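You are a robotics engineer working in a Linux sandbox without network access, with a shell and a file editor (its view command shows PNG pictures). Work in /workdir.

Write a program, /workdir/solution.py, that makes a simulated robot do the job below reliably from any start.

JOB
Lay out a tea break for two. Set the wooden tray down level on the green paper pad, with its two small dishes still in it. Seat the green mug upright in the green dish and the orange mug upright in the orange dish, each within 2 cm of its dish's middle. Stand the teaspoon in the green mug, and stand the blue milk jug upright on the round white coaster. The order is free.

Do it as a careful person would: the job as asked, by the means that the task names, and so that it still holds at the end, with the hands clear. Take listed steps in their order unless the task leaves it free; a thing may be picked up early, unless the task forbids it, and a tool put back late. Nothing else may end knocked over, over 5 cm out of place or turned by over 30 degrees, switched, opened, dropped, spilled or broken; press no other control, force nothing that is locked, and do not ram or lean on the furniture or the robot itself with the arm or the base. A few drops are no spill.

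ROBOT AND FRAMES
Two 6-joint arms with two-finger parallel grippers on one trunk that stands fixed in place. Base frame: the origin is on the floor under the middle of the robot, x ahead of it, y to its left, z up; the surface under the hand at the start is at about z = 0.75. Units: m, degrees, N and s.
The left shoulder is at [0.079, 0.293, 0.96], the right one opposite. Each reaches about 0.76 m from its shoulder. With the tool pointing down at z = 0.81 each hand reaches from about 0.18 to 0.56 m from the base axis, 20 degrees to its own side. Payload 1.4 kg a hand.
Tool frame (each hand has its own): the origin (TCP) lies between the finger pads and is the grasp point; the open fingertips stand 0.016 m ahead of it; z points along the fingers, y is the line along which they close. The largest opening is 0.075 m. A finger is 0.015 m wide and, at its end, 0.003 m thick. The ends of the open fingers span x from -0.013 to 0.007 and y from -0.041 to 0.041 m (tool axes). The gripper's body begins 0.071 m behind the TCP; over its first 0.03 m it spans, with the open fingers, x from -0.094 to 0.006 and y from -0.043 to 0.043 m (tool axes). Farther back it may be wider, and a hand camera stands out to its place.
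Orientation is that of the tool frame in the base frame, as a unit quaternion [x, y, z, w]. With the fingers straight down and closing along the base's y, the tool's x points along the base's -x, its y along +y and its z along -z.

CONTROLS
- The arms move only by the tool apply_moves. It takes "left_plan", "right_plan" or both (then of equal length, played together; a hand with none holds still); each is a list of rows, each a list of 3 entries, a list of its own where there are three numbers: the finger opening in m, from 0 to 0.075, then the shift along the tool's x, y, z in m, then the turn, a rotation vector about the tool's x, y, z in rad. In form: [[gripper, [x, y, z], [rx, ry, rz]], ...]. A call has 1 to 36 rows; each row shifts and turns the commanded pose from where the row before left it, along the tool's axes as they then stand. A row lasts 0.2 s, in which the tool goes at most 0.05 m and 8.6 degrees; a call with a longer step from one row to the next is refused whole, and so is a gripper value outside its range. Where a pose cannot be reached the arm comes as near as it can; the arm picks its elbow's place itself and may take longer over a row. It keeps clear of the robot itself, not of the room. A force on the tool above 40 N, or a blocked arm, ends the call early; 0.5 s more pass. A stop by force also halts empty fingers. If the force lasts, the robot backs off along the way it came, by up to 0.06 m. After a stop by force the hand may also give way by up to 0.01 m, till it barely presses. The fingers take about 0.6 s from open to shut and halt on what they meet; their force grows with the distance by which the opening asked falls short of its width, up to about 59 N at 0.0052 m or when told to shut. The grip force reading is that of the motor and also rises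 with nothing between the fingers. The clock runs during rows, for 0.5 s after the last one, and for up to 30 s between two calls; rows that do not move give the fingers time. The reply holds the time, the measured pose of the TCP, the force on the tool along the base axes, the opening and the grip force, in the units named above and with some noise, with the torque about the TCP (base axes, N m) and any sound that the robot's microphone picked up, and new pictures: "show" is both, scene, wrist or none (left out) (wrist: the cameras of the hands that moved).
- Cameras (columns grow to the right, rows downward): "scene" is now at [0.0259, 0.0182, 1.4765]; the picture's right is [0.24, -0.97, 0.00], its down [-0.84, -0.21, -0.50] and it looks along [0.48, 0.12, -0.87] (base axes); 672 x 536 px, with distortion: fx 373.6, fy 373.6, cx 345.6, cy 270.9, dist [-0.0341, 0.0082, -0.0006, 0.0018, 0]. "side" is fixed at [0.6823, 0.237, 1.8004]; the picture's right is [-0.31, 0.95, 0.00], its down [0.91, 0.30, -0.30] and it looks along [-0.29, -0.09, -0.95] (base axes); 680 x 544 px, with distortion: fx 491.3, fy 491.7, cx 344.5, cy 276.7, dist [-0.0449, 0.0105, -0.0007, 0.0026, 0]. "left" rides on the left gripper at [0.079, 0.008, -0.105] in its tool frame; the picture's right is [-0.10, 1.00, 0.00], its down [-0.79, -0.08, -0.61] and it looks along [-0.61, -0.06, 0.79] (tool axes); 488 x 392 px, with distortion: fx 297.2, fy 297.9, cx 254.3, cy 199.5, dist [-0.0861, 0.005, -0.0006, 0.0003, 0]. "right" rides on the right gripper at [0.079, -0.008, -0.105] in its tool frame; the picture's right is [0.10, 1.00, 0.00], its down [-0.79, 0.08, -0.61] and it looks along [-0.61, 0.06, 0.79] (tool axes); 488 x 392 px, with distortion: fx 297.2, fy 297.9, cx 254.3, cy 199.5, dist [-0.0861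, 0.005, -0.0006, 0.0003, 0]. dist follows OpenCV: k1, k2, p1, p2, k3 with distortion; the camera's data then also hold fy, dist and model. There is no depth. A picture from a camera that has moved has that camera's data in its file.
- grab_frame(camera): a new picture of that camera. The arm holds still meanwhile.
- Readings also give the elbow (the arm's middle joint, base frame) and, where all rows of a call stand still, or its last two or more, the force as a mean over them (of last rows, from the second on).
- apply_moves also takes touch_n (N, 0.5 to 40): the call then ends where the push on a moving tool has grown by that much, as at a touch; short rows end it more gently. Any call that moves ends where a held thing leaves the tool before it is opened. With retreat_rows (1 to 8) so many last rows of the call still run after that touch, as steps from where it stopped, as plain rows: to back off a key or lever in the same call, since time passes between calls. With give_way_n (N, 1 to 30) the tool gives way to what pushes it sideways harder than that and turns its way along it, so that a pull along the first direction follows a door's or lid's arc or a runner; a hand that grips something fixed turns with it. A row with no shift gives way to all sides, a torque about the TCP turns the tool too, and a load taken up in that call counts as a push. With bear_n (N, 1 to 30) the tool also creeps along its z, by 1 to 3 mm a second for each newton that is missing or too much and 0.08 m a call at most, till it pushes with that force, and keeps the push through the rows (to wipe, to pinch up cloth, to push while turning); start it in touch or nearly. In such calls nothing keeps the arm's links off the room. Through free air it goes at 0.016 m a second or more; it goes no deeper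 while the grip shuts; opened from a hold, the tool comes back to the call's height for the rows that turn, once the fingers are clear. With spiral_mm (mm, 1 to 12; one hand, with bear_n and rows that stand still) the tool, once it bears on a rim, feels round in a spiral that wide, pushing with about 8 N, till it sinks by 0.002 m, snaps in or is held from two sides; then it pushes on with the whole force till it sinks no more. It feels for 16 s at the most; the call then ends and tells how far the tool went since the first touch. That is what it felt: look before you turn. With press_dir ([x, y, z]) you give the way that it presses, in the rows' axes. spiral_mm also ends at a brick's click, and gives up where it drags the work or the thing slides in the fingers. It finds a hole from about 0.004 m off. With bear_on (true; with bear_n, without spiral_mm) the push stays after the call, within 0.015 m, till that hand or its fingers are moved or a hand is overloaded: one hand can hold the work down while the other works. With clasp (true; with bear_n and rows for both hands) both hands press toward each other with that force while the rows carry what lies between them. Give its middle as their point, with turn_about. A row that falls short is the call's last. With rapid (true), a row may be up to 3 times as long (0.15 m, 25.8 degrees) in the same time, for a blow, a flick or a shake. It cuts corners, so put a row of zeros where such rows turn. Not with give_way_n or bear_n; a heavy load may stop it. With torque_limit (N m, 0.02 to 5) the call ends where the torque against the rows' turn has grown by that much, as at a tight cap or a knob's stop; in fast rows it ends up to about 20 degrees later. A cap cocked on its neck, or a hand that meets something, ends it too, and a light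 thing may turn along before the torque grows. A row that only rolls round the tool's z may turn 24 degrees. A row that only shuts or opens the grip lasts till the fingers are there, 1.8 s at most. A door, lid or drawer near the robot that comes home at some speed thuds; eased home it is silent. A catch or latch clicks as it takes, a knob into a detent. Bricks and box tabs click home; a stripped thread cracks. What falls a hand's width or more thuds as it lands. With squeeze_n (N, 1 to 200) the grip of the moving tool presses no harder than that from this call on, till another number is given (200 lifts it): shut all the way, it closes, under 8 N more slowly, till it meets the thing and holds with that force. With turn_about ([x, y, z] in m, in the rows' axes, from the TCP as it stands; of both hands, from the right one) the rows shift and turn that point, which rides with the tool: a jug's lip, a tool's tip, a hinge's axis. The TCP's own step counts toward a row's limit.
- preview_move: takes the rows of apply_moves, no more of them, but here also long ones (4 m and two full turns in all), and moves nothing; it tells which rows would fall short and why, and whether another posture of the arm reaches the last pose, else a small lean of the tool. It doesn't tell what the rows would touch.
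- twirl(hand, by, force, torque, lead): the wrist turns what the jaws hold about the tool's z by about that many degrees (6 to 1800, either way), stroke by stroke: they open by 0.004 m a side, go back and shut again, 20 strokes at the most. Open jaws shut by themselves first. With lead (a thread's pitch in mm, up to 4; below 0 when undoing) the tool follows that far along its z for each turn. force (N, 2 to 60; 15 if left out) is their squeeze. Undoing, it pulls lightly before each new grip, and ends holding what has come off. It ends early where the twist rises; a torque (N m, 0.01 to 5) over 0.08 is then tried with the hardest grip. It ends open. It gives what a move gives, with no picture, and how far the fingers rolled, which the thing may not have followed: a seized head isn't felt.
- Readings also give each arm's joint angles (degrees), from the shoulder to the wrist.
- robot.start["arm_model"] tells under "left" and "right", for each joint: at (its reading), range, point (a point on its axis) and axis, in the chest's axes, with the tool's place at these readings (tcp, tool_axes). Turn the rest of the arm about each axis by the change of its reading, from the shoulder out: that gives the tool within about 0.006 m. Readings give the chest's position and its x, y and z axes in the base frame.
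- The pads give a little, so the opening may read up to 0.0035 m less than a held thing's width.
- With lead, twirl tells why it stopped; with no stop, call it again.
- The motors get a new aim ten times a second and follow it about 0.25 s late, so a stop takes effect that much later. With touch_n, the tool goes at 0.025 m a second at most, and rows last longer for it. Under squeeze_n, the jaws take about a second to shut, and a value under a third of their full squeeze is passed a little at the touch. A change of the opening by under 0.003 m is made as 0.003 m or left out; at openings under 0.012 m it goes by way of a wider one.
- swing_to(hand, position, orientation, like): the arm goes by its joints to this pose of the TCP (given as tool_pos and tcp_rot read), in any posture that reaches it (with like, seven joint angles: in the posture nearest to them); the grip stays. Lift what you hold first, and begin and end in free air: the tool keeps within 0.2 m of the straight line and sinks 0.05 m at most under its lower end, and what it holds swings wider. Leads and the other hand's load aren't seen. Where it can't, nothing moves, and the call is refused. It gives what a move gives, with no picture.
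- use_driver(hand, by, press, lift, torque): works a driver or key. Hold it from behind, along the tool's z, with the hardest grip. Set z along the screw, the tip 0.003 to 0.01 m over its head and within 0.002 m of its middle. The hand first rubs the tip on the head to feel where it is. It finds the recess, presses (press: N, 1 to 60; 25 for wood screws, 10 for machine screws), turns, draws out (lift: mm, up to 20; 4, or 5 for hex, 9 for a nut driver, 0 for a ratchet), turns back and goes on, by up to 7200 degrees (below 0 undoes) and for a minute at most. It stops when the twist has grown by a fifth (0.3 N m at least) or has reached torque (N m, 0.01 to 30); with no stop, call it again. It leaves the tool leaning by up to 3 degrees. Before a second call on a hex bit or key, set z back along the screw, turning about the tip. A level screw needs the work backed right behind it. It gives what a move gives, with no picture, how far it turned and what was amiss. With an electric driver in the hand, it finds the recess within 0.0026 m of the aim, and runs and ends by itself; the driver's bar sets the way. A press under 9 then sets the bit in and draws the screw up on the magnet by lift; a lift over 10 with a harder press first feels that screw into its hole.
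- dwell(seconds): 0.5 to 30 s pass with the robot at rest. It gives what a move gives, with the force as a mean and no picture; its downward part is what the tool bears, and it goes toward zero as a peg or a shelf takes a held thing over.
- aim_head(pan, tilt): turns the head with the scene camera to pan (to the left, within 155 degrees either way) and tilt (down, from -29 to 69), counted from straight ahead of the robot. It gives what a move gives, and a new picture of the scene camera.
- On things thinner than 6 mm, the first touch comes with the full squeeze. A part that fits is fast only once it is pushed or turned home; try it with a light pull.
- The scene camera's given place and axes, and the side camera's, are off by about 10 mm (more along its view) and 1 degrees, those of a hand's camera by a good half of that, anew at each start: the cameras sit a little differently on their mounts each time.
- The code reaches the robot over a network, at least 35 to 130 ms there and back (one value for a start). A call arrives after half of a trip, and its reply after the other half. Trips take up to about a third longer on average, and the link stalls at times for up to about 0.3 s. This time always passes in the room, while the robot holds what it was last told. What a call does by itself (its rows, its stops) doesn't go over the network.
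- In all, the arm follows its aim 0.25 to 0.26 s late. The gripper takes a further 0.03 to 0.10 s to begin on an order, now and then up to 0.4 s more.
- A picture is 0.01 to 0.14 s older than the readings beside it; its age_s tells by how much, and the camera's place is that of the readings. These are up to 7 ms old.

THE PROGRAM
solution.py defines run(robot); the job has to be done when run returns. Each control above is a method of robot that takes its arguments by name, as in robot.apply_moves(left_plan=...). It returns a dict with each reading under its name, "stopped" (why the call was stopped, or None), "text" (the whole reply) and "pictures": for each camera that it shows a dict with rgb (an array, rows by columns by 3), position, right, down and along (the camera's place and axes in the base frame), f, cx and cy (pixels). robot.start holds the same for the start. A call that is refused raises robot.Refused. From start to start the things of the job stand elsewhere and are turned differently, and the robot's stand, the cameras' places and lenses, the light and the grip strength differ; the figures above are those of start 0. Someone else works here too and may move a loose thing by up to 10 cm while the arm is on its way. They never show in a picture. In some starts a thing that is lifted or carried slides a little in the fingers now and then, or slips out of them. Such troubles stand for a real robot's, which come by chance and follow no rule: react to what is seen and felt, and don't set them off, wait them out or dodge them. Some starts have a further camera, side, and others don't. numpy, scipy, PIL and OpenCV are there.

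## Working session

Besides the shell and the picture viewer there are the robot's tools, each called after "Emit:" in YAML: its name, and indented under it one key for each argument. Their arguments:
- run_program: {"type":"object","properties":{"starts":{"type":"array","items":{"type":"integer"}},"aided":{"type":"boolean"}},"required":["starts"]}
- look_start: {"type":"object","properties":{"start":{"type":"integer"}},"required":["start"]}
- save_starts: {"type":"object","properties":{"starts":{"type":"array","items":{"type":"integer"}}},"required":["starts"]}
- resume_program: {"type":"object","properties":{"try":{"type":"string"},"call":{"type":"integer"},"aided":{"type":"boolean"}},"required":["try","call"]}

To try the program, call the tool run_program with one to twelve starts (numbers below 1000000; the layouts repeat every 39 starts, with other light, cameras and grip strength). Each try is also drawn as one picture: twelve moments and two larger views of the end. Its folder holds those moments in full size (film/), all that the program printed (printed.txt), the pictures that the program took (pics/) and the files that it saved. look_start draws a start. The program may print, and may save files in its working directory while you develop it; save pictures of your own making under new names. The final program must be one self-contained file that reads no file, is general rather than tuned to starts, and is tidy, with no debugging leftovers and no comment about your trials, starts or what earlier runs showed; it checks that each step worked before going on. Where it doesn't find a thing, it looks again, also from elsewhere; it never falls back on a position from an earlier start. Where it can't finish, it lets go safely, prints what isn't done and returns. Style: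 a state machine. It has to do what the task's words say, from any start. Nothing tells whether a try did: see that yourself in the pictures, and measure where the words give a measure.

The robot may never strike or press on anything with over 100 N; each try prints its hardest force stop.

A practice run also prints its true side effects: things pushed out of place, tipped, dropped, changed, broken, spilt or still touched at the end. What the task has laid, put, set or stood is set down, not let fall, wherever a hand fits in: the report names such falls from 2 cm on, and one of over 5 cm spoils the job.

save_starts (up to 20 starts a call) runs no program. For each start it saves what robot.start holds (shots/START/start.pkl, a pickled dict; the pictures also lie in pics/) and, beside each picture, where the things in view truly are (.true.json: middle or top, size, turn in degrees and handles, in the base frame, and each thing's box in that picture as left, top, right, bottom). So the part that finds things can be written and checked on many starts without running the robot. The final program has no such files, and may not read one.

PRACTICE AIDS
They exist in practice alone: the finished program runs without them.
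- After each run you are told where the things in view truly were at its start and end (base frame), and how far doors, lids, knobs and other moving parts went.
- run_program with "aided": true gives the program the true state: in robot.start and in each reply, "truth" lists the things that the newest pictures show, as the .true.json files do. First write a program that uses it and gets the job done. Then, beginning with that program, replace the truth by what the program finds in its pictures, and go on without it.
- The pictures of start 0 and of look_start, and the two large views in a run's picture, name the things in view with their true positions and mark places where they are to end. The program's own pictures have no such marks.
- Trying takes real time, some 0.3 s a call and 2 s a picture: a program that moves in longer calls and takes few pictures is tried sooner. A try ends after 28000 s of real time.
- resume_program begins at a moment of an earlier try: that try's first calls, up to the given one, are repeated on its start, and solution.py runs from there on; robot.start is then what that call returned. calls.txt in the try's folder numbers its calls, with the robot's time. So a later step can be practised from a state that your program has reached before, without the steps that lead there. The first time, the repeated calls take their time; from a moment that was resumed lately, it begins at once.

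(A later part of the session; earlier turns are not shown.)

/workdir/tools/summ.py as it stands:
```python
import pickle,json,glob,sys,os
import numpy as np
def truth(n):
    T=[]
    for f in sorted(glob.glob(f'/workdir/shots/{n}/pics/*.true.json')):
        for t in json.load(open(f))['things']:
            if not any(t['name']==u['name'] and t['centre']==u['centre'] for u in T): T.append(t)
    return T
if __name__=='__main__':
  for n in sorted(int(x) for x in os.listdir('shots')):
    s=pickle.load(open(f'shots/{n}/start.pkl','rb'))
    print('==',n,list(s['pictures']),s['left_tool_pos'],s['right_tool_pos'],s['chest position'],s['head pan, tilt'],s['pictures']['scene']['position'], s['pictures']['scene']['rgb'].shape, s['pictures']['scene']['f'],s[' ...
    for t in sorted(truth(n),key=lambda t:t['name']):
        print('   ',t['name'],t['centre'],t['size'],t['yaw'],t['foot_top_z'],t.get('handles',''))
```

```bash
cd /workdir; cat > tools/summ2.py <<'E'
import sys; sys.path.insert(0,'tools')
from summ import *
for n in sorted(int(x) for x in os.listdir('shots')):
    s=pickle.load(open(f'shots/{n}/start.pkl','rb'))
    T=truth(n)
    def g(name): return [t for t in T if t['name']==name]
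    f=lambda t:'(%.2f,%5.2f,%4d)'%(t['centre'][0],t['centre'][1],t['yaw'])
    print('%2d'%n,'S' if 'side' in s['pictures'] else '-','tray',*map(f,g('finished work tray')),'pad',*map(f,g('paper pad')),'mugs',*map(f,g('mug')),'sp',*map(f,g('teaspoon')),'jug',*map(f,g('milk jug')),'co',*map(f,g('coaster blank')), len(T), set(t['foot_top_z'][0] for t in T if 'dish' not in t['name']))
E
python3 tools/summ2.py
cat > tools/mont.py <<'E'
import sys,cv2,numpy as np
def mont(files,out,cols,scale=1.0,labels=None):
    ims=[cv2.imread(f) if isinstance(f,str) else f for f in files]
    ims=[cv2.resize(i,None,fx=scale,fy=scale,interpolation=cv2.INTER_AREA if scale<1 else cv2.INTER_CUBIC) if scale!=1 else i.copy() for i in ims]
    h=max(i.shape[0] for i in ims);w=max(i.shape[1] for i in ims)
    rows=(len(ims)+cols-1)//cols
    M=np.zeros((rows*h,cols*w,3),np.uint8)
    for k,i in enumerate(ims):
        if labels: cv2.putText(i,str(labels[k]),(3,16),0,0.55,(0,0,0),3);cv2.putText(i,str(labels[k]),(3,16),0,0.55,(0,255,255),1)
        M[k//cols*h:k//cols*h+i.shape[0],k%cols*w:k%cols*w+i.shape[1]]=i
    cv2.imwrite(out,M)
if __name__=='__main__':
    mont(sys.argv[4:],sys.argv[1],int(sys.argv[2]),float(sys.argv[3]),[f.replace('/pics','').replace('.png','')[-22:] for f in sys.argv[4:]])
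E
python3 tools/mont.py out/m1.png 3 0.9 shots/{1,2,3,4,9,11}/pics/000_scene.png
```

```text
 0 S tray (0.65, 0.05, -90) pad (0.42, 0.06, -90) mugs (0.43, 0.39, -90) (0.36,-0.14, -90) sp (0.53,-0.13, -45) jug (0.59, 0.53,  33) co (0.72, 0.30,  23) 9 {0.75}
 1 S tray (0.65, 0.04, -90) pad (0.42, 0.05, -90) mugs (0.44, 0.31, -90) (0.46,-0.18, -90) sp (0.64,-0.32,  30) jug (0.54, 0.48,-115) co (0.75, 0.29,-167) 9 {0.75}
 2 S tray (0.60,-0.04, -90) pad (0.34,-0.01, -96) mugs (0.49, 0.21, -90) (0.38,-0.44, -90) sp (0.56,-0.31, 139) jug (0.47, 0.39,-131) co (0.75, 0.21,-178) 9 {0.75}
 3 S tray (0.71, 0.00, -90) pad (0.45,-0.01, 166) mugs (0.49, 0.35, -90) (0.44,-0.40, -90) sp (0.58,-0.27, -13) jug (0.63, 0.37,-142) co (0.83, 0.27,-100) 9 {0.75}
 4 S tray (0.60,-0.17, -90) pad (0.35,-0.19,   3) mugs (0.43, 0.07, -90) (0.32,-0.52, -90) sp (0.55,-0.32,   4) jug (0.44, 0.26,-118) co (0.71, 0.14, -18) 9 {0.75}
 5 S tray (0.68, 0.00, -90) pad (0.46, 0.01, -90) mugs (0.35, 0.20, -90) (0.52,-0.17, -90) sp (0.67,-0.31, 178) jug (0.47, 0.36,  41) co (0.78, 0.41,   2) 9 {0.75}
 6 S tray (0.65, 0.17, -90) pad (0.39, 0.20,  99) mugs (0.39, 0.43, -90) (0.36,-0.10, -90) sp (0.61,-0.16, 156) jug (0.56, 0.56,  82) co (0.76, 0.42, -82) 9 {0.75}
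 7 S tray (0.68, 0.00, -90) pad (0.44,-0.00, 176) mugs (0.49, 0.34, -90) (0.49,-0.26, -90) sp (0.64,-0.22,-164) jug (0.62, 0.31,  87) co (0.78, 0.27, -24) 9 {0.75}
 8 S tray (0.60, 0.07, -90) pad (0.35, 0.07, 163) mugs (0.46, 0.33, -90) (0.44,-0.32, -90) sp (0.61,-0.26,-117) jug (0.49, 0.53,  67) co (0.70, 0.25,  83) 9 {0.75}
 9 S tray (0.51,-0.41,-135) pad (0.35,-0.24,-135) mugs (0.51,-0.01,-135) (0.23,-0.38,-135) sp (0.25,-0.55,  54) jug (0.64,-0.15,  -1) co (0.79,-0.35,-160) 9 {0.75}
10 S tray (0.72,-0.05, -90) pad (0.40,-0.06,  22) mugs (0.49, 0.34, -90) (0.44,-0.33, -90) sp (0.64,-0.40, -48) jug (0.67, 0.39,  57) co (0.63, 0.20,  70) 9 {0.75}
11 S tray (0.55, 0.29, -90) pad (0.32, 0.30, -90) mugs (0.20, 0.56, -90) (0.26, 0.12, -90) sp (0.62, 0.01,-154) jug (0.46, 0.55, 124) co (0.66, 0.46,   5) 9 {0.75}
12 S tray (0.60,-0.16, -90) pad (0.35,-0.16,  88) mugs (0.37, 0.06, -90) (0.40,-0.55, -90) sp (0.60,-0.45,-111) jug (0.56, 0.07,-166) co (0.67, 0.20, 124) 9 {0.75}
13 S tray (0.65, 0.06, -90) pad (0.43, 0.02,  -1) mugs (0.39, 0.43, -90) (0.36,-0.26, -90) sp (0.67,-0.22, 142) jug (0.55, 0.30,   0) co (0.65, 0.45,-163) 9 {0.75}
14 S tray (0.69,-0.10, -90) pad (0.36,-0.07, 103) mugs (0.37, 0.15, -90) (0.50,-0.28, -90) sp (0.64,-0.41, -11) jug (0.59, 0.29, 107) co (0.75, 0.27,  -6) 9 {0.75}
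15 S tray (0.65,-0.10, -90) pad (0.42,-0.07, 178) mugs (0.44, 0.28, -90) (0.34,-0.50, -90) sp (0.58,-0.41,  76) jug (0.65, 0.32,  44) co (0.61, 0.17,-153) 9 {0.75}
16 S tray (0.65,-0.01, -90) pad (0.42, 0.00, -90) mugs (0.38, 0.20, -90) (0.48,-0.20, -90) sp (0.66,-0.35,  71) jug (0.58, 0.40,  71) co (0.74, 0.30,-121) 9 {0.75}
17 S tray (0.70,-0.02, -90) pad (0.47, 0.01,-169) mugs (0.44, 0.29, -90) (0.42,-0.31, -90) sp (0.67,-0.26,-149) jug (0.55, 0.28, -97) co (0.72, 0.40, -90) 9 {0.75}
18 S tray (0.65, 0.01, -90) pad (0.40,-0.05,  93) mugs (0.43, 0.27, -90) (0.45,-0.38, -90) sp (0.62,-0.37,  14) jug (0.56, 0.28, 125) co (0.70, 0.19, -65) 9 {0.75}
19 S tray (0.65, 0.01, -90) pad (0.39,-0.01,  -4) mugs (0.45, 0.27, -90) (0.55,-0.30, -90) sp (0.61,-0.13,-174) jug (0.58, 0.26,-168) co (0.71, 0.40,  -8) 9 {0.75}
20 S tray (0.55,-0.10, -90) pad (0.30,-0.14, -10) mugs (0.43, 0.08, -90) (0.24,-0.42, -90) sp (0.41,-0.44,-115) jug (0.35, 0.31,  71) co (0.70, 0.18,  36) 9 {0.75}
21 S tray (0.65,-0.04, -90) pad (0.42,-0.03, -90) mugs (0.33, 0.16, -90) (0.37,-0.26, -90) sp (0.65,-0.34, -89) jug (0.61, 0.37,  87) co (0.73, 0.24,-119) 9 {0.75}
22 S tray (0.65, 0.07, -90) pad (0.41, 0.07,-170) mugs (0.42, 0.45, -90) (0.40,-0.30, -90) sp (0.56,-0.30,-174) jug (0.55, 0.37,  82) co (0.69, 0.28,  10) 9 {0.75}
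23 S tray (0.65,-0.10, -90) pad (0.39,-0.07,  -3) mugs (0.43, 0.21, -90) (0.43,-0.46, -90) sp (0.64,-0.40, 164) jug (0.54, 0.15, -75) co (0.71, 0.08,-127) 9 {0.75}
24 S tray (0.60,-0.20, -90) pad (0.36,-0.18,-166) mugs (0.26, 0.13, -90) (0.33,-0.54, -90) sp (0.39,-0.41,  23) jug (0.41, 0.07, -94) co (0.65,-0.01, -47) 9 {0.75}
25 S tray (0.55,-0.06, -90) pad (0.32,-0.05, -90) mugs (0.31, 0.15, -90) (0.35,-0.27, -90) sp (0.52,-0.21,   9) jug (0.52, 0.28,  93) co (0.73, 0.16,-127) 9 {0.75}
26 S tray (0.65,-0.06, -90) pad (0.41, 0.09,  -1) mugs (0.49, 0.31, -90) (0.36,-0.22, -90) sp (0.55,-0.36, -56) jug (0.65, 0.27,  89) co (0.77, 0.12, -65) 9 {0.75}
27 S tray (0.74,-0.05, -90) pad (0.50,-0.03,  88) mugs (0.53, 0.28, -90) (0.43,-0.23, -90) sp (0.80,-0.27, 131) jug (0.66, 0.39, -61) co (0.75, 0.25,-101) 9 {0.75}
28 S tray (0.60, 0.03, -90) pad (0.35, 0.00, 164) mugs (0.39, 0.38, -90) (0.34,-0.35, -90) sp (0.61,-0.15, 138) jug (0.56, 0.48, -10) co (0.75, 0.29,  -1) 9 {0.75}
29 S tray (0.60,-0.14, -90) pad (0.37,-0.13, -90) mugs (0.33, 0.14, -90) (0.39,-0.49, -90) sp (0.57,-0.33,   7) jug (0.49, 0.18,  84) co (0.61, 0.28,  60) 9 {0.75}
30 S tray (0.46,-0.39,-135) pad (0.29,-0.21, 135) mugs (0.41,-0.03,-135) (0.21,-0.45,-135) sp (0.29,-0.55, -30) jug (0.61, 0.04,-113) co (0.74,-0.37,  60) 9 {0.75}
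31 S tray (0.55,-0.03, -90) pad (0.33,-0.06, 178) mugs (0.28, 0.18, -90) (0.35,-0.43, -90) sp (0.53,-0.28, 167) jug (0.48, 0.29, 103) co (0.66, 0.30, 128) 9 {0.75}
32 S tray (0.50,-0.09, -90) pad (0.27,-0.08, -90) mugs (0.27, 0.15, -90) (0.31,-0.26, -90) sp (0.51,-0.39, -79) jug (0.38, 0.36, 110) co (0.66, 0.20, -81) 9 {0.75}
33 S tray (0.70,-0.19, -90) pad (0.47,-0.18, -90) mugs (0.41, 0.06, -90) (0.39,-0.46, -90) sp (0.57,-0.46, 116) jug (0.56, 0.10, 150) co (0.72,-0.00, -83) 9 {0.75}
34 S tray (0.47,-0.45,-135) pad (0.29,-0.28,-132) mugs (0.40,-0.09,-135) (0.13,-0.56,-135) sp (0.28,-0.56,-152) jug (0.68,-0.03,  98) co (0.75,-0.41,  47) 9 {0.75}
35 S tray (0.55,-0.15, -90) pad (0.28,-0.14,  -7) mugs (0.27, 0.13, -90) (0.32,-0.54, -90) sp (0.46,-0.40, -43) jug (0.58, 0.27,  96) co (0.73, 0.08, -14) 9 {0.75}
36 S tray (0.70,-0.15, -90) pad (0.46,-0.17,   3) mugs (0.44, 0.18, -90) (0.53,-0.40, -90) sp (0.68,-0.30,-179) jug (0.58, 0.07,  54) co (0.65, 0.21, -77) 9 {0.75}
37 S tray (0.65,-0.00, -90) pad (0.40,-0.08,   0) mugs (0.35, 0.28, -90) (0.39,-0.38, -90) sp (0.54,-0.37,  -8) jug (0.58, 0.20,  30) co (0.82, 0.21, -92) 9 {0.75}
38 S tray (0.65,-0.05, -90) pad (0.40,-0.07,-161) mugs (0.39, 0.18, -90) (0.42,-0.43, -90) sp (0.68,-0.28,-107) jug (0.50, 0.36,  13) co (0.68, 0.35, 146) 9 {0.75}
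39 S tray (0.65, 0.05, -90) pad (0.42, 0.06, -90) mugs (0.43, 0.39, -90) (0.36,-0.14, -90) sp (0.53,-0.13, -45) jug (0.59, 0.53,  33) co (0.72, 0.30,  23) 9 {0.75}
```

View /workdir/out/m1.png

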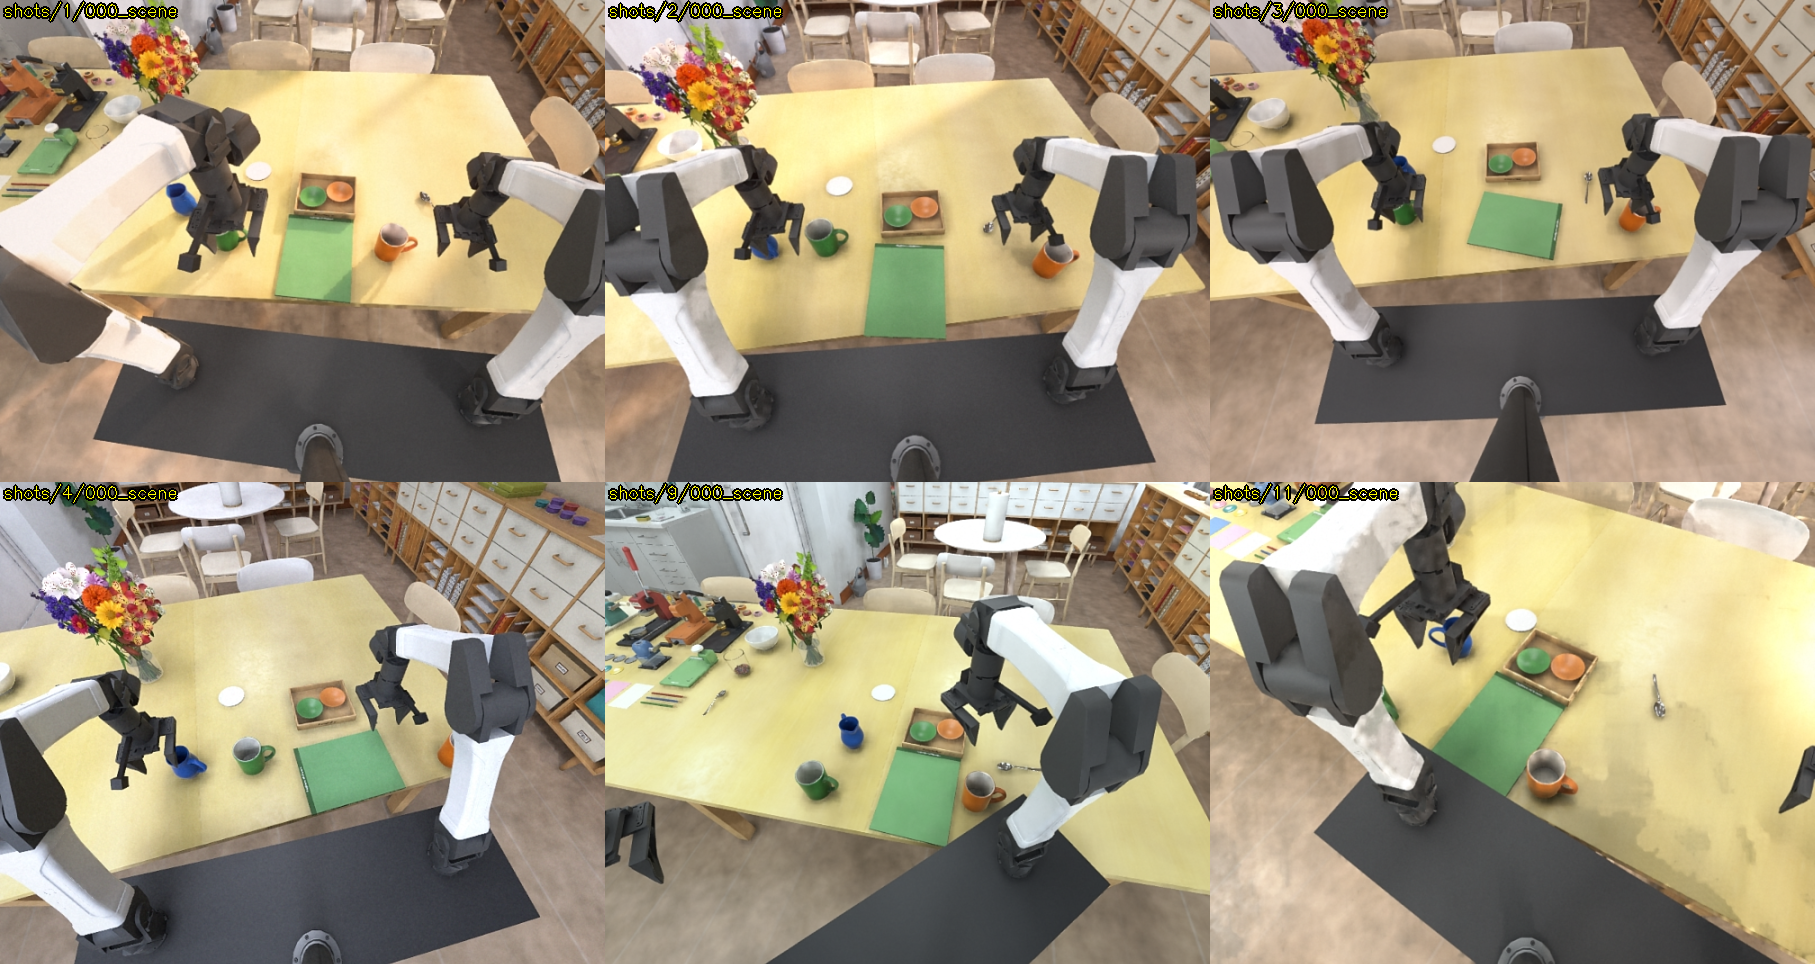

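```bash
cd /workdir; mkdir -p src; cat > tools/kin0.py <<'E'
import pickle,numpy as np
from scipy.spatial.transform import Rotation as Rot
for n in (0,1,5,9):
  s=pickle.load(open(f'shots/{n}/start.pkl','rb'))
  for side in ('left','right'):
    m=s['arm_model'][side]
    P=np.array(m['point']);A=np.array(m['axis']);at=np.array(m['at'])
    tcp=np.array(m['tcp']);R=np.array(m['tool_axes']).T
    # go to zero posture
    zero=np.array([0,0,0,0,0,90,0.])
    for j in range(7):
        if j==2: continue
        r=Rot.from_rotvec(A[j]/np.linalg.norm(A[j])*np.radians(zero[j]-at[j])).as_matrix()
        P[j+1:]=(P[j+1:]-P[j])@r.T+P[j];A[j+1:]=A[j+1:]@r.T
        tcp=r@(tcp-P[j])+P[j];R=r@R
    np.set_printoptions(precision=4,suppress=True,linewidth=200)
    print(n,side,P.tolist() if 0 else P.round(4).ravel(),'\n',A.round(3).ravel(),tcp,R.round(3).ravel())
E
python3 tools/kin0.py; python3 - <<'E'
import cv2
ims=[]
for n,c in ((11,'scene'),(11,'side'),(9,'side')):
    pass
E
python3 tools/mont.py out/m1.png 3 1.2 shots/{1,2,3,4,9,11}/pics/000_{left,right}.png
```

```text
0 left [ 0.06    0.3    -0.0409  0.08    0.3    -0.      0.08    0.3    -0.      0.08    0.3     0.264   0.0201  0.2999  0.509  -0.0195  0.3     0.583   0.02    0.3     0.6183] 
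 [ 0.  0. -1.  0.  1.  0.  0.  0.  0.  0.  1.  0.  0.  1. -0. -1.  0. -0.  0.  0. -1.] [0.064  0.3    0.7492] [ 1. -0. -0.  0.  1. -0.  0.  0.  1.]
0 right [ 0.06   -0.3    -0.0409  0.08   -0.3     0.      0.08   -0.3     0.      0.08   -0.2999  0.264   0.02   -0.3     0.509  -0.0195 -0.3     0.583   0.02   -0.3     0.6183] 
 [ 0.  0.  1. -0.  1.  0.  0.  0.  0. -0.  1. -0. -0.  1. -0.  1.  0. -0.  0.  0.  1.] [ 0.064  -0.3001  0.7493] [ 1.  0.  0. -0.  1.  0. -0. -0.  1.]
1 left [ 0.06    0.3    -0.0409  0.08    0.3     0.      0.08    0.3     0.      0.08    0.2999  0.264   0.02    0.3     0.509  -0.0196  0.3     0.583   0.02    0.3     0.6183] 
 [ 0.  0. -1.  0.  1.  0.  0.  0.  0.  0.  1.  0.  0.  1.  0. -1.  0. -0. -0. -0. -1.] [0.064  0.3    0.7494] [ 1.  0.  0. -0.  1.  0.  0. -0.  1.]
1 right [ 0.06   -0.3    -0.0409  0.08   -0.3     0.      0.08   -0.3     0.      0.08   -0.2999  0.2639  0.0199 -0.3     0.5089 -0.0197 -0.3     0.583   0.0199 -0.3     0.6182] 
 [ 0.  0.  1.  0.  1.  0.  0.  0.  0.  0.  1. -0.  0.  1.  0.  1. -0.  0. -0. -0.  1.] [ 0.0639 -0.3     0.7492] [ 1.  0. -0. -0.  1. -0.  0. -0.  1.]
5 left [ 0.06    0.3    -0.0409  0.08    0.3     0.      0.08    0.3     0.      0.08    0.3     0.264   0.02    0.3     0.509  -0.0195  0.3     0.5829  0.02    0.3     0.6183] 
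 [ 0.  0. -1.  0.  1.  0.  0.  0.  0.  0.  1.  0.  0.  1. -0. -1.  0. -0.  0.  0. -1.] [0.064  0.3    0.7493] [ 1.  0. -0. -0.  1. -0.  0.  0.  1.]
5 right [ 0.06   -0.3    -0.0409  0.08   -0.2999  0.      0.08   -0.2999  0.      0.08   -0.3     0.264   0.0201 -0.2999  0.5089 -0.0195 -0.3     0.5829  0.02   -0.3     0.6182] 
 [ 0.  0.  1.  0.  1.  0.  0.  0.  0.  0.  1. -0.  0.  1. -0.  1. -0.  0. -0.  0.  1.] [ 0.064  -0.3     0.7492] [ 1.  0. -0. -0.  1.  0.  0. -0.  1.]
9 left [ 0.06    0.3    -0.0409  0.08    0.3     0.      0.08    0.3     0.      0.08    0.3     0.264   0.02    0.3     0.509  -0.0194  0.3     0.583   0.0201  0.3     0.6183] 
 [ 0.  0. -1.  0.  1.  0.  0.  0.  0.  0.  1.  0.  0.  1. -0. -1. -0.  0. -0.  0. -1.] [0.064  0.3    0.7493] [ 1. -0.  0.  0.  1. -0. -0.  0.  1.]
9 right [ 0.06   -0.3    -0.0409  0.08   -0.2999 -0.      0.08   -0.2999 -0.      0.08   -0.3     0.264   0.02   -0.2999  0.509  -0.0195 -0.3     0.583   0.0199 -0.3     0.6183] 
 [ 0.  0.  1. -0.  1.  0.  0.  0.  0. -0.  1.  0. -0.  1. -0.  1.  0.  0. -0.  0.  1.] [ 0.0639 -0.3     0.7493] [ 1. -0. -0.  0.  1.  0. -0. -0.  1.]
```

View /workdir/out/m1.png

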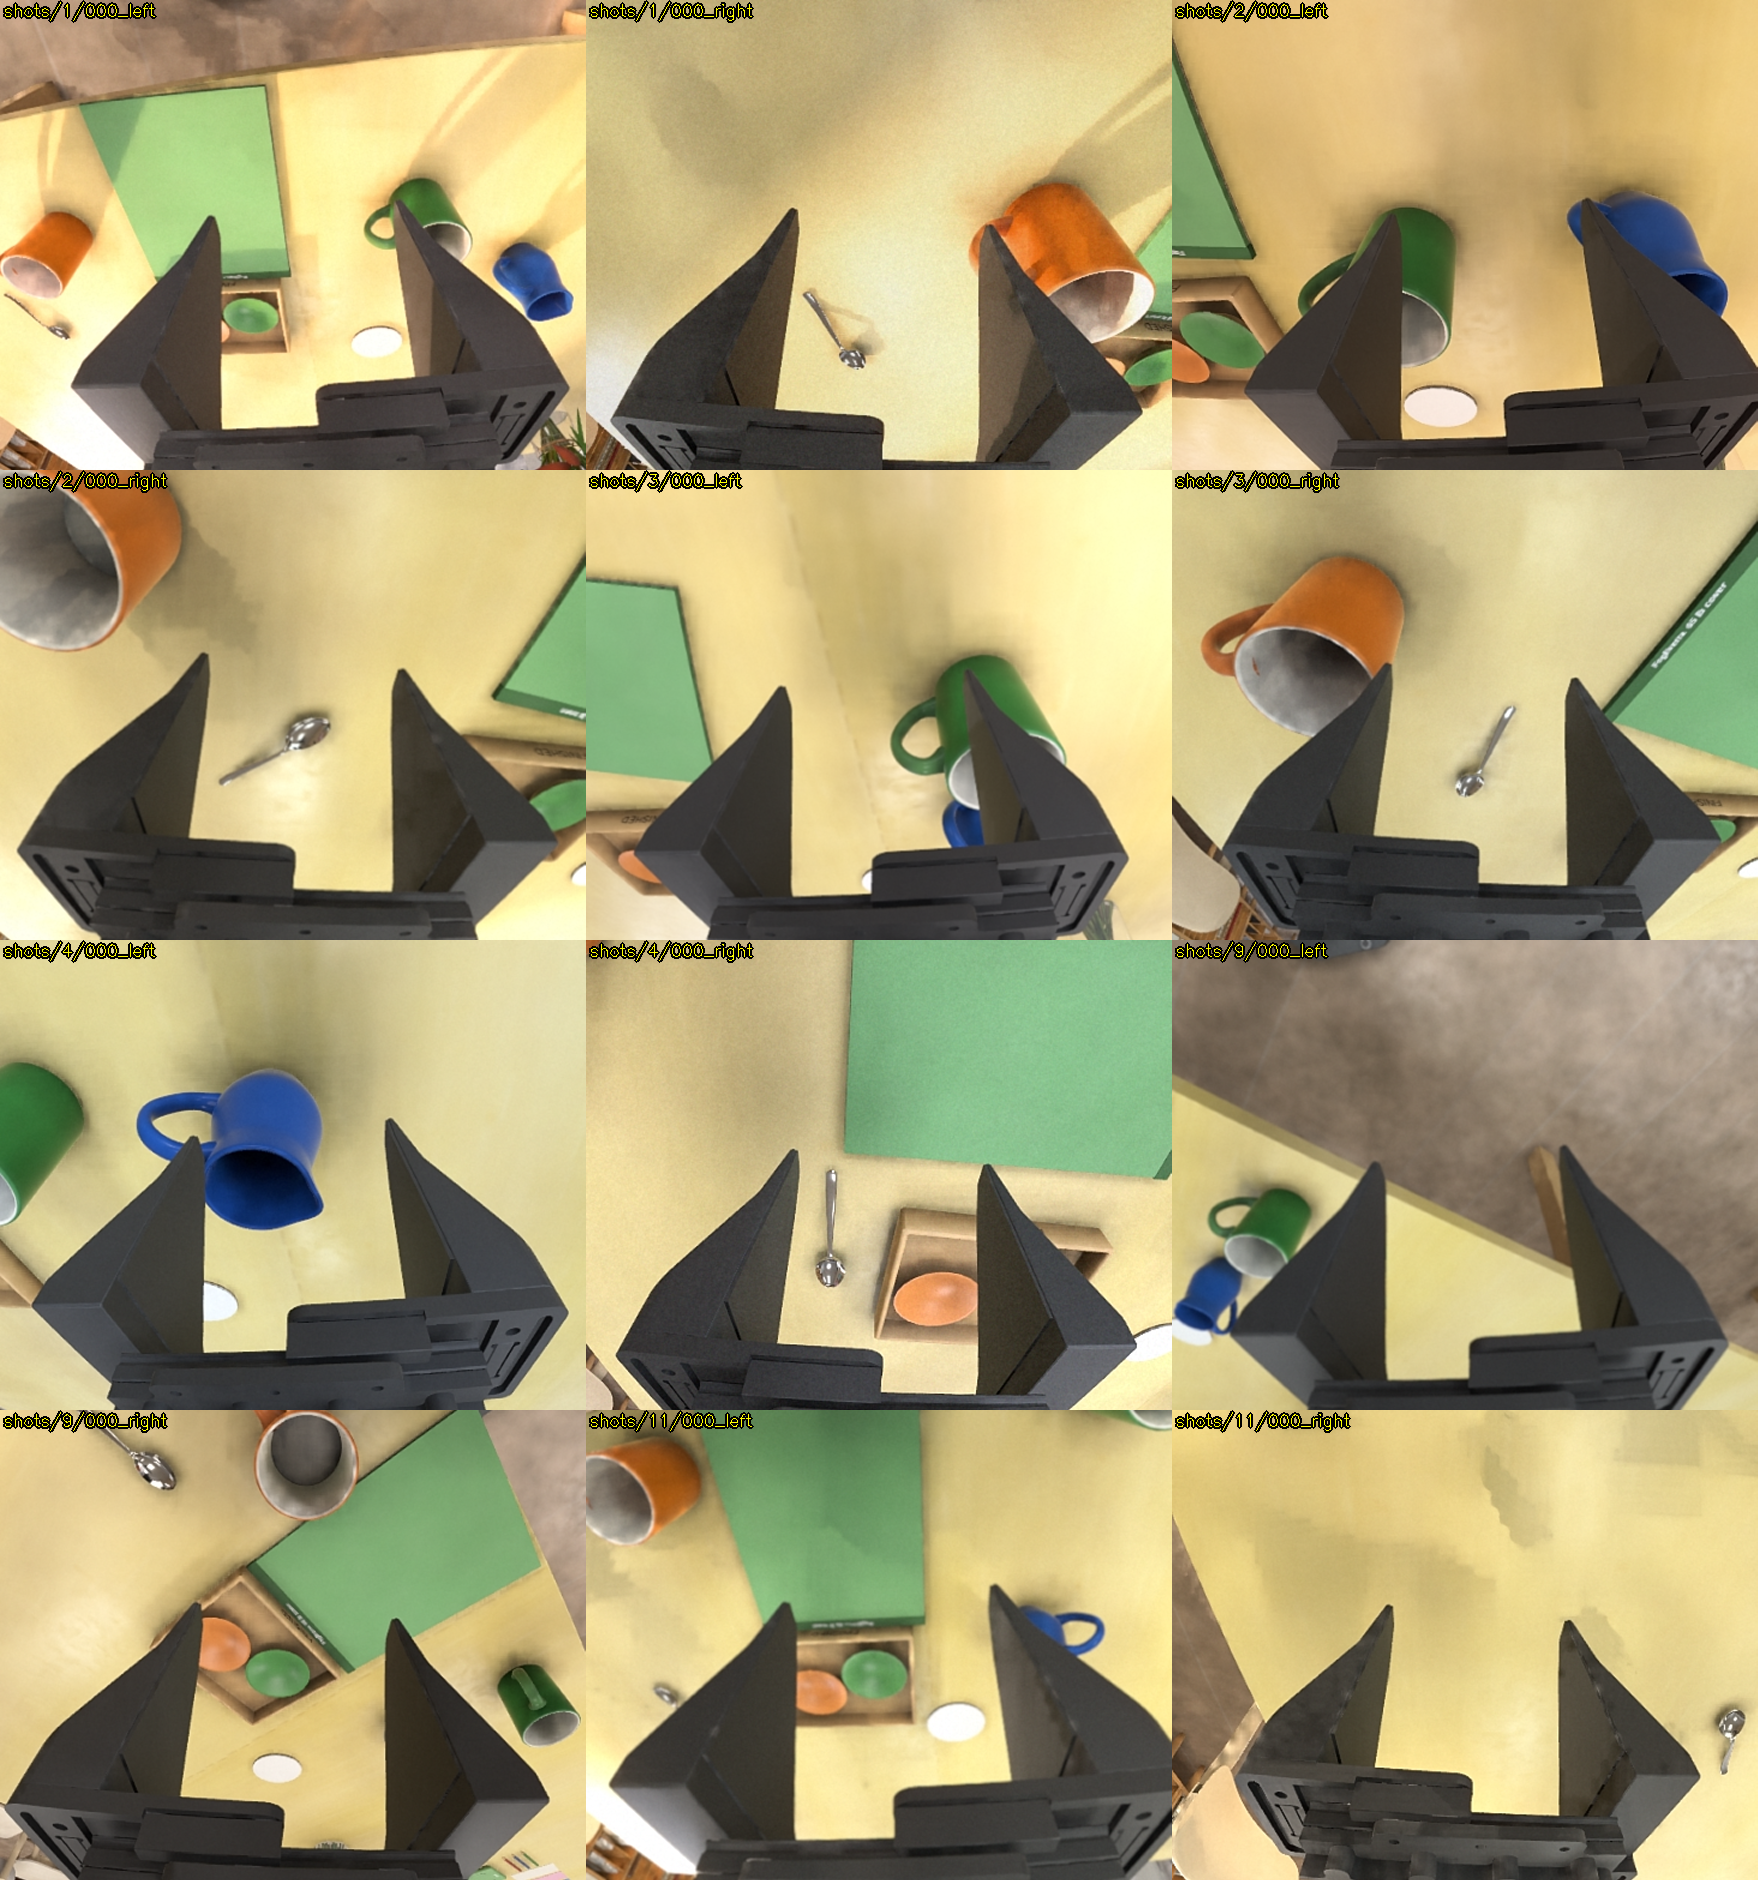

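```bash
cd /workdir; cat > src/kin.py <<'E'
import numpy as np
from scipy.spatial.transform import Rotation as Rot
def Rz(a): c,s=np.cos(a),np.sin(a); return np.array([[c,-s,0],[s,c,0],[0,0,1.]])
def Ry(a): c,s=np.cos(a),np.sin(a); return np.array([[c,0,s],[0,1.,0],[-s,0,c]])
def Rx(a): c,s=np.cos(a),np.sin(a); return np.array([[1.,0,0],[0,c,-s],[0,s,c]])
D=np.pi/180
def toolR(az,tilt=0,lean=0):
    return Rz(az*D)@Ry((180-tilt)*D)@Rx(lean*D)
FORE=np.hypot(.245,.06); BEND=np.arctan2(.06,.245)
def ik(side,p,R):
    by=.3 if side=='left' else -.3
    W=np.asarray(p)-.1663*R[:,2]-.044*R[:,0]-[.06,by,.96]
    a1=np.arctan2(W[1],W[0]); M=Rz(-a1)@R
    a5=-np.arcsin(np.clip(M[1,2],-1,1)); phi=np.arctan2(M[0,2],M[2,2])%(2*np.pi); a6=np.arctan2(M[1,0],M[1,1])
    r=np.hypot(W[0],W[1])-.02-.074*np.sin(phi); z=W[2]-.074*np.cos(phi)
    d=np.hypot(r,z); slack=.264+FORE-d
    e=np.arccos(np.clip((d*d-.264**2-FORE**2)/(2*.264*FORE),-1,1))
    q2=np.arctan2(r,z)-np.arctan2(FORE*np.sin(e),.264+FORE*np.cos(e)); q3=e+BEND
    return np.array([a1,q2,q3,phi-q2-q3,a5,a6])/D,slack
def fk(side,q):
    a1,q2,q3,q4,a5,a6=np.asarray(q)*D
    by=.3 if side=='left' else -.3
    R=Rz(a1); p=np.array([.06,by,.96])+R@[.02,0,0]
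    R=R@Ry(q2); p=p+R@[0,0,.264]; R=R@Ry(q3); p=p+R@[-.06,0,.245]; R=R@Ry(q4); p=p+R@[0,0,.074]
    R=R@Rx(a5)@Rz(a6)
    return p+R@[.044,0,.1663],R
def generic(side,j):
    s=-1 if side=='left' else 1
    return np.array([s*j[0],j[1],j[3],j[4],s*(j[5]-90),s*j[6]])
E
cat > src/explore_lib.py <<'E'
import pickle,time
LOG=[]
class X:
    def __init__(s,robot):
        s.r=robot; s.last=robot.start; s.g={'left':.075,'right':.075}
        s.cmd={h:s.meas(h) for h in s.g}; LOG.append(('start',None,robot.start))
    def meas(s,h): return np.array(s.last[h+'_tool_pos']),Rot.from_quat(s.last[h+'_tcp_rot']).as_matrix()
    def call(s,name,tag=None,**k):
        s.last=getattr(s.r,name)(**k); LOG.append((tag or name,{h:s.cmd[h] for h in s.cmd},s.last)); return s.last
    def go(s,h,p,R,g=None,step=.04,tag=None,hold=0,**k):
        p=np.array(p,float)
        if g is not None: s.g[h]=g
        p0,R0=s.cmd[h]; rv=Rot.from_matrix(R0.T@R).as_rotvec()
        n=int(max(1,np.ceil(np.linalg.norm(p-p0)/step),np.ceil(np.linalg.norm(rv)/(7*D))))
        rows=[]
        for i in range(n):
            Ri=R0@Rot.from_rotvec(rv*i/n).as_matrix()
            rows.append([s.g[h],(Ri.T@(p-p0)/n).tolist(),(rv/n).tolist()])
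        rows+=[[s.g[h],[0,0,0],[0,0,0]]]*hold
        s.cmd[h]=(p,R)
        r=s.call('apply_moves',tag=tag,**{h+'_plan':rows},**k)
        pm,Rm=s.meas(h)
        print(tag,h,'t',r['t'],'err',np.round((pm-p)*1000,1),np.round(Rot.from_matrix(Rm@R.T).as_rotvec()/D,1),'F',r[h+'_wrist_force'],r[h+'_moment'],'gap',r[h+'_finger_gap'],r[h+'_gripper_force'],r['stopped'],'q',r[h+'_joint angles'])
        return r
    def save(s): pickle.dump(LOG,open('log.pkl','wb'))
E
cat > src/e1.py <<'E'
def run(robot):
    x=X(robot)
    print([a for a in dir(robot) if not a.startswith('_')])
    try:
        h='right'
        p,R=x.cmd[h]
        r=x.go(h,p+[0,0,.08],toolR(0),tag='up'); print(r['text'])
        for i in range(3): x.go(h,*x.cmd[h],tag='still')
        x.go(h,[.45,-.2,.95],toolR(0),tag='a',show='wrist')
        x.go(h,[.50,-.13,.86],toolR(-45),tag='spoon',show='wrist')
        x.go(h,[.48,-.13,.80],toolR(45),tag='spoon2',show='wrist')
        x.go(h,[.5,-.1,.92],toolR(30),tag='b',show='wrist')
        x.go(h,[.55,-.03,.84],toolR(20,20),tag='tray',show='wrist')
        x.go(h,[.56,0.02,.84],toolR(0,35),tag='tray',g=0,show='both')
        x.go(h,[.56,-.05,.83],toolR(0,45),tag='tray',g=.03,show='both')
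        x.go(h,[.45,-.2,.95],toolR(0),tag='a',g=.075)
        x.go(h,[.30,-.135,.90],toolR(0),tag='mug',show='wrist')
        x.go(h,[.25,-.45,1.0],toolR(-40),tag='park')
        h='left'
        x.go(h,[.45,.45,.95],toolR(30),tag='a',show='wrist')
        x.go(h,[.52,.50,.89],toolR(30,10),tag='jug',show='wrist')
        x.go(h,[.56,.48,.90],toolR(30,45),tag='jug',show='wrist')
        x.go(h,[.60,.35,.90],toolR(30,45),tag='jug',show='wrist')
        x.go(h,[.62,.38,.82],toolR(80,45),tag='jug',show='both')
        x.go(h,[.62,.33,.85],toolR(0,55),tag='co',show='both')
        x.go(h,[.72,.30,.85],toolR(0,70),tag='co',show='both')
        x.go(h,[.60,.30,.98],toolR(0,30),tag='co')
        x.go(h,[.25,.5,1.0],toolR(40),tag='park',show='both')
        r=x.call('aim_head',pan=0,tilt=55); print(r['text'])
        r=robot.preview_move(left_plan=[[.075,[-.6,0,0],[0,0,0]]]); print(r)
        r=x.call('grab_frame',camera='side'); print(r.keys())
    finally: x.save()
E
cat src/kin.py src/explore_lib.py src/e1.py > solution.py
```

```text
(no output)
```

Emit:
run_program:
  starts: [0]
  aided: true

```text
start 0: the program ran to its end; ended at 41 s after 26 calls; force stops 0; side effects: none; picture: runs/003_start0/film.png
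truly, at the start (base frame, m): finished work tray middle [0.65, 0.05, 0.765], turned -90.0 degrees; paper pad middle [0.423, 0.06, 0.753], turned -90.0 degrees; mug middle [0.429, 0.388, 0.797], turned -90.0 degrees; clay trinket dish middle [0.635, 0.094, 0.764], turned -90.0 degrees; mug middle [0.356, -0.135, 0.797], turned -90.0 degrees; clay trinket dish middle [0.665, 0.006, 0.764], turned -90.0 degrees; teaspoon middle [0.53, -0.13, 0.757], turned -45.0 degrees; milk jug middle [0.587, 0.527, 0.8], turned 33.0 degrees; coaster blank middle [0.725, 0.304, 0.752], turned 23.0 degrees
truly, at the end (base frame, m): finished work tray middle [0.65, 0.05, 0.765], turned -90.0 degrees; paper pad middle [0.423, 0.06, 0.753], turned -90.0 degrees; mug middle [0.429, 0.388, 0.797], turned -90.0 degrees; clay trinket dish middle [0.635, 0.094, 0.764], turned -90.0 degrees; mug middle [0.339, -0.145, 0.797], turned -94.0 degrees; clay trinket dish middle [0.665, 0.006, 0.764], turned -90.0 degrees; teaspoon middle [0.53, -0.13, 0.757], turned -45.0 degrees; milk jug middle [0.587, 0.527, 0.8], turned 33.0 degrees; coaster blank middle [0.725, 0.304, 0.752], turned 23.0 degrees
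 1.5, -0.3]
left_moment: [-0.05, -0.03, 0.05]
left_finger_gap: 0.075
left_gripper_force: 0.0
left_joint angles: [-45.9, 12.2, 0.0, 86.4, 81.6, 89.7, -7.3]
left_elbow: [0.113, 0.3538, 1.218]
right_tool_pos: [0.2794, -0.4878, 0.9482]
right_tcp_rot: [0.292, 0.957, -0.002, 0.0]
right_wrist_force: [-1.9, 1.7, -0.9]
right_moment: [-0.05, 0.01, -0.05]
right_finger_gap: 0.075
right_gripper_force: 0.0
right_joint angles: [-39.6, 13.4, 0.0, 96.7, 69.8, 90.2, -5.7]
right_elbow: [0.1229, -0.3518, 1.2169]
chest position: [0.0, 0.0001, 0.9602]
chest axes: [[1.0, 0.0, 0.0], [0.0, 1.0, 0.0], [0.0, 0.0, 1.0]]
head pan, tilt: [0.1, 55.1]
{'stopped': None, 'text': 'left hand would fall short: row 1 (row 1: joint 4 at its end (1 is at the shoulder); short by 0.529 m and 0.0 degrees; no clear posture reaches the last pose from here)', 'left hand would fall short': 'row 1 (row 1: joint 4 at its end (1 is at the shoulder); short by 0.529 m and 0.0 degrees; no clear posture reaches the last pose from here)', 'truth': [{'name': 'finished work tray', 'centre': [0.65, 0.05, 0.765], 'size': [0.2, 0.17, 0.03], 'yaw': -90.0, 'tilt': 0, 'foot_top_z': [0.75, 0.78]}, {'name': 'paper pad', 'centre': [0.423, 0.06, 0.753], 'size': [0.212, 0.281, 0.007], 'yaw': -90.0, 'tilt': 0, 'foot_top_z': [0.75, 0.757]}, {'name': 'mug', 'centre': [0.429, 0.388, 0.797], 'size': [0.116, 0.078, 0.095], 'yaw': -90.0, 'tilt': 0, 'foot_top_z': [0.75, 0.845], 'handles': [[0.429, 0.334, 0.805]]}, {'name': 'clay trinket dish', 'centre': [0.635, 0.094, 0.764], 'size': [0.09, 0.09, 0.018], 'yaw': -90.0, 'tilt': 0, 'foot_top_z': [0.755, 0.773]}, {'name': 'mug', 'centre': [0.339, -0.145, 0.797], 'size': [0.116, 0.078, 0.095], 'yaw': -94.0, 'tilt': 0, 'foot_top_z': [0.75, 0.845], 'handles': [[0.335, -0.199, 0.805]]}, {'name': 'clay trinket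 dish', 'centre': [0.665, 0.006, 0.764], 'size': [0.09, 0.09, 0.018], 'yaw': -90.0, 'tilt': 0, 'foot_top_z': [0.755, 0.773]}, {'name': 'teaspoon', 'centre': [0.53, -0.13, 0.757], 'size': [0.14, 0.029, 0.014], 'yaw': -45.0, 'tilt': 0, 'foot_top_z': [0.75, 0.764], 'handles': [[0.516, -0.116, 0.757]]}, {'name': 'milk jug', 'centre': [0.587, 0.527, 0.8], 'size': [0.115, 0.075, 0.1], 'yaw': 33.0, 'tilt': 0, 'foot_top_z': [0.75, 0.85], 'handles': [[0.632, 0.556, 0.814]]}, {'name': 'coaster blank', 'centre': [0.725, 0.304, 0.752], 'size': [0.094, 0.094, 0.005], 'yaw': 23.0, 'tilt': 0, 'foot_top_z': [0.75, 0.755]}], 'pictures': {}}
dict_keys(['stopped', 'text', 'taken', 'truth', 'pictures'])
```

```bash
cd /workdir; ls runs/003_start0 runs/003_start0/pics | head -60; head -60 runs/003_start0/printed.txt | cut -c1-260; head -5 runs/003_start0/calls.txt | cut -c1-300
```

```text
runs/003_start0:
calls.txt
film
film.png
log.pkl
pics
printed.txt
solution.py

runs/003_start0/pics:
000_left.json
000_left.png
000_right.json
000_right.png
000_scene.json
000_scene.png
000_side.json
000_side.png
005_right.json
005_right.png
006_right.json
006_right.png
008_right.json
008_right.png
009_right.json
009_right.png
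010_right.json
010_right.png
012_right.json
012_right.png
012_scene.json
012_scene.png
013_right.json
013_right.png
013_scene.json
013_scene.png
015_right.json
015_right.png
018_left.json
018_left.png
019_left.json
019_left.png
020_left.json
020_left.png
022_left.json
022_left.png
023_left.json
023_left.png
023_scene.json
023_scene.png
024_left.json
024_left.png
024_scene.json
024_scene.png
025_left.json
025_left.png
025_scene.json
025_scene.png
027_left.json
027_left.png
['Refused', 'start']
up right t 1.0 err [-1.  -0.5 -5.3] [0.5 1.  0. ] F [-3.8, -0.9, -2.7] [0.02, -0.09, 0.0] gap 0.075 0.0 None q [-0.3, 24.9, 0.0, 79.0, 77.1, 89.6, -0.3]
t: 1.0
left_tool_pos: [0.2593, 0.2093, 1.034]
left_tcp_rot: [0.0, 1.0, -0.005, 0.0]
left_wrist_force: [0.3, 0.6, 0.3]
left_moment: [-0.01, 0.02, 0.0]
left_finger_gap: 0.075
left_gripper_force: 0.0
left_joint angles: [20.1, -1.8, 0.0, 94.0, 87.6, 89.5, 20.1]
left_elbow: [0.071, 0.2959, 1.224]
right_tool_pos: [0.3954, -0.3009, 0.9592]
right_tcp_rot: [0.0, 1.0, 0.004, -0.009]
right_wrist_force: [-3.8, -0.9, -2.7]
right_moment: [0.02, -0.09, 0.0]
right_finger_gap: 0.075
right_gripper_force: 0.0
right_joint angles: [-0.3, 24.9, 0.0, 79.0, 77.1, 89.6, -0.3]
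right_elbow: [0.1909, -0.301, 1.1988]
right joints allow a turn about the tool's z of: [120.0, -120.0]
chest position: [0.0, 0.0001, 0.9602]
chest axes: [[1.0, 0.0, 0.0], [0.0, 1.0, 0.0], [0.0, 0.0, 1.0]]
head pan, tilt: [14.2, 60.0]
still right t 1.8 err [-0.9 -0.6 -5.2] [0.5 0.9 0. ] F [0.2, 0.0, -2.3] [0.02, -0.03, -0.03] gap 0.075 0.0 None q [-0.3, 24.9, 0.0, 79.0, 77.0, 89.6, -0.3]
still right t 2.6 err [-0.8 -0.6 -5.1] [0.5 0.9 0. ] F [-0.2, 0.8, -1.7] [0.06, -0.01, -0.01] gap 0.075 0.1 None q [-0.3, 24.9, 0.0, 79.0, 77.0, 89.6, -0.3]
still right t 3.5 err [-0.8 -0.6 -5.1] [0.5 0.9 0. ] F [0.4, 0.0, -2.4] [0.02, -0.01, -0.04] gap 0.075 0.0 None q [-0.3, 24.9, 0.0, 79.0, 77.0, 89.6, -0.3]
a right t 4.6 err [-1.2 -1.6  2.6] [ 0.6 -0.1  0.3] F [-10.4, -2.7, -4.1] [0.01, -0.04, 0.09] gap 0.075 0.0 None q [12.6, 41.0, 0.0, 55.1, 83.7, 89.4, 12.4]
spoon right t 6.7 err [-1.1 -2.1  4.1] [ 0.3 -0.4  0.1] F [-13.9, -4.4, -1.6] [-0.02, -0.03, 0.07] gap 0.075 0.1 None q [16.1, 54.8, 0.0, 50.7, 74.1, 89.7, 61.0]
spoon2 right t 9.9 err [-1.3 -1.2 -3.7] [-0.2  0.7 -0.5] F [4.5, 2.2, -0.8] [-0.01, 0.03, -0.06] gap 0.075 0.0 None q [23.9, 60.3, 0.0, 56.1, 64.3, 89.9, -20.6]
b right t 11.2 err [-12.1 -15.8 -50.6] [-0.2  0.9  6.4] F [1.1, 0.0, 0.7] [-0.04, 0.03, 0.05] gap 0.075 0.0 None q [24.4, 68.9, 0.0, 22.5, 89.5, 89.9, -12.0]
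tray right t 12.6 err [-12.2  -6.4 -37.3] [ 1.  -1.7  6.4] F [-5.1, -3.1, 0.4] [0.04, 0.0, 0.09] gap 0.075 0.0 None q [28.9, 60.3, 0.0, 54.7, 43.0, 90.7, 2.4]
tray right t 14.1 err [-23.3  -8.3 -56.8] [-0.3  0.6  6.4] F [0.2, 0.9, -0.8] [0.04, 0.06, 0.06] gap 0.0 42.6 None q [36.1, 58.6, 0.0, 65.6, 25.2, 106.5, 25.1]
tray right t 15.6 err [-16.4  -5.2 -56.5] [0.3 0.7 5.9] F [4.3, 2.9, -2.1] [0.01, 0.02, 0.0] gap 0.03 0.1 None q [30.5, 48.2, 0.0, 94.1, -4.1, 106.7, 18.2]
a right t 17.6 err [  1.7 -17.3 -47.2] [-0.1 -0.7  5.7] F [-4.2, -0.4, -1.0] [-0.04, -0.08, -0.09] gap 0.075 0.0 None q [11.4, 40.0, 0.0, 67.9, 71.4, 90.2, 5.7]
mug right t 19.2 err [ -3.9 -34.7 -43.2] [0.5 0.  6.4] F [2.2, -0.1, 5.1] [0.18, -0.12, 0.07] gap 0.0748 0.1 None q [25.6, 14.8, 0.0, 116.9, 48.2, 89.6, 19.1]
park right t 21.7 err [ 28.7 -37.3 -51.2] [-0.6 -0.   6.2] F [-4.5, 3.9, -2.6] [-0.09, -0.05, -0.05] gap 0.075 0.0 None q [-39.5, 12.9, 0.0, 97.2, 69.4, 90.4, -5.7]
a left t 24.0 err [-0.9 -1.5  3.2] [ 0.4 -0.5 -0.3] F [-10.7, -4.2, -4.5] [-0.02, -0.07, -0.01] gap 0.075 0.0 None q [-21.7, 46.1, 0.0, 45.9, 87.3, 90.1, 8.0]
jug left t 25.4 err [ 2.2 -2.6  4. ] [-0.1 -0.4 -0.2] F [-8.9, -5.1, -0.7] [-0.04, -0.08, 0.07] gap 0.075 0.1 None q [-23.4, 65.4, 0.0, 22.6, 81.8, 90.9, 6.4]
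jug left t 27.2 err [-0.3  1.4 -5.7] [-0.5  0.9 -0.3] F [5.9, 2.2, 0.3] [-0.07, 0.09, -0.02] gap 0.075 0.0 None q [-18.1, 32.2, 0.0, 91.3, 13.0, 98.0, 8.4]
jug left t 28.6 err [-0.9  0.5  2.8] [-0.2 -0.4 -0.4] F [-7.7, 1.2, 0.0] [-0.01, -0.04, -0.1] gap 0.075 0.0 None q [-1.0, 35.0, 0.0, 84.9, 18.5, 109.5, 21.2]
jug left t 30.8 err [-0.8 -1.7  5.8] [-0.7 -0.4 -1.5] F [-5.9, 0.6, 1.0] [-0.02, -0.05, -0.03] gap 0.075 0.1 None q [0.5, 76.3, 0.0, 21.8, 71.1, 133.4, 74.9]
co left t 33.8 err [-3.3 -2.2 -5.5] [ 0.2  1.1 -0.8] F [4.0, -0.6, -2.7] [0.0, 0.01, 0.05] gap 0.075 0.1 None q [-3.7, 38.3, 0.0, 100.8, -12.9, 86.4, -2.8]
co left t 35.1 err [-6.5 -0.7  3.5] [ 0.1  0.5 -1.5] F [-8.0, 0.7, 2.0] [0.03, 0.08, -0.05] gap 0.075 0.0 None q [-0.3, 53.6, 0.0, 83.2, -26.3, 88.3, -0.7]
co left t 37.0 err [-1.8  0.4  9.8] [-0.4 -1.2 -1.2] F [4.4, -0.1, 1.9] [-0.04, -0.01, -0.01] gap 0.075 0.2 None q [-0.3, 46.3, 0.0, 39.9, 62.6, 89.0, -1.0]
park left t 39.8 err [3.1 6.1 0.6] [-0.4 -0.3 -1.3] F [1.6, 0.4, -0.4] [0.02, -0.01, 0.08] gap 0.075 0.0 None q [-46.0, 12.2, 0.0, 86.4, 81.6, 89.6, -7.3]
t: 41.0
left_tool_pos: [0.2531, 0.5061, 1.0006]
left_tcp_rot: [-0.331, 0.944, -0.004, -0.001]
left_wrist_force: [1.7, 1.5, -0.3]
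left_moment: [-0.05, -0.03, 0.05]
left_finger_gap: 0.075
left_gripper_force: 0.0
left_joint angles: [-45.9, 12.2, 0.0, 86.4, 81.6, 89.7, -7.3]
left_elbow: [0.113, 0.3538, 1.218]
right_tool_pos: [0.2794, -0.4878, 0.9482]
right_tcp_rot: [0.292, 0.957, -0.002, 0.0]
right_wrist_force: [-1.9, 1.7, -0.9]
right_moment: [-0.05, 0.01, -0.05]
right_finger_gap: 0.075
right_gripper_force: 0.0
1 1.0 s apply_moves
2 1.8 s apply_moves
3 2.6 s apply_moves
4 3.5 s apply_moves
5 4.6 s apply_moves
```

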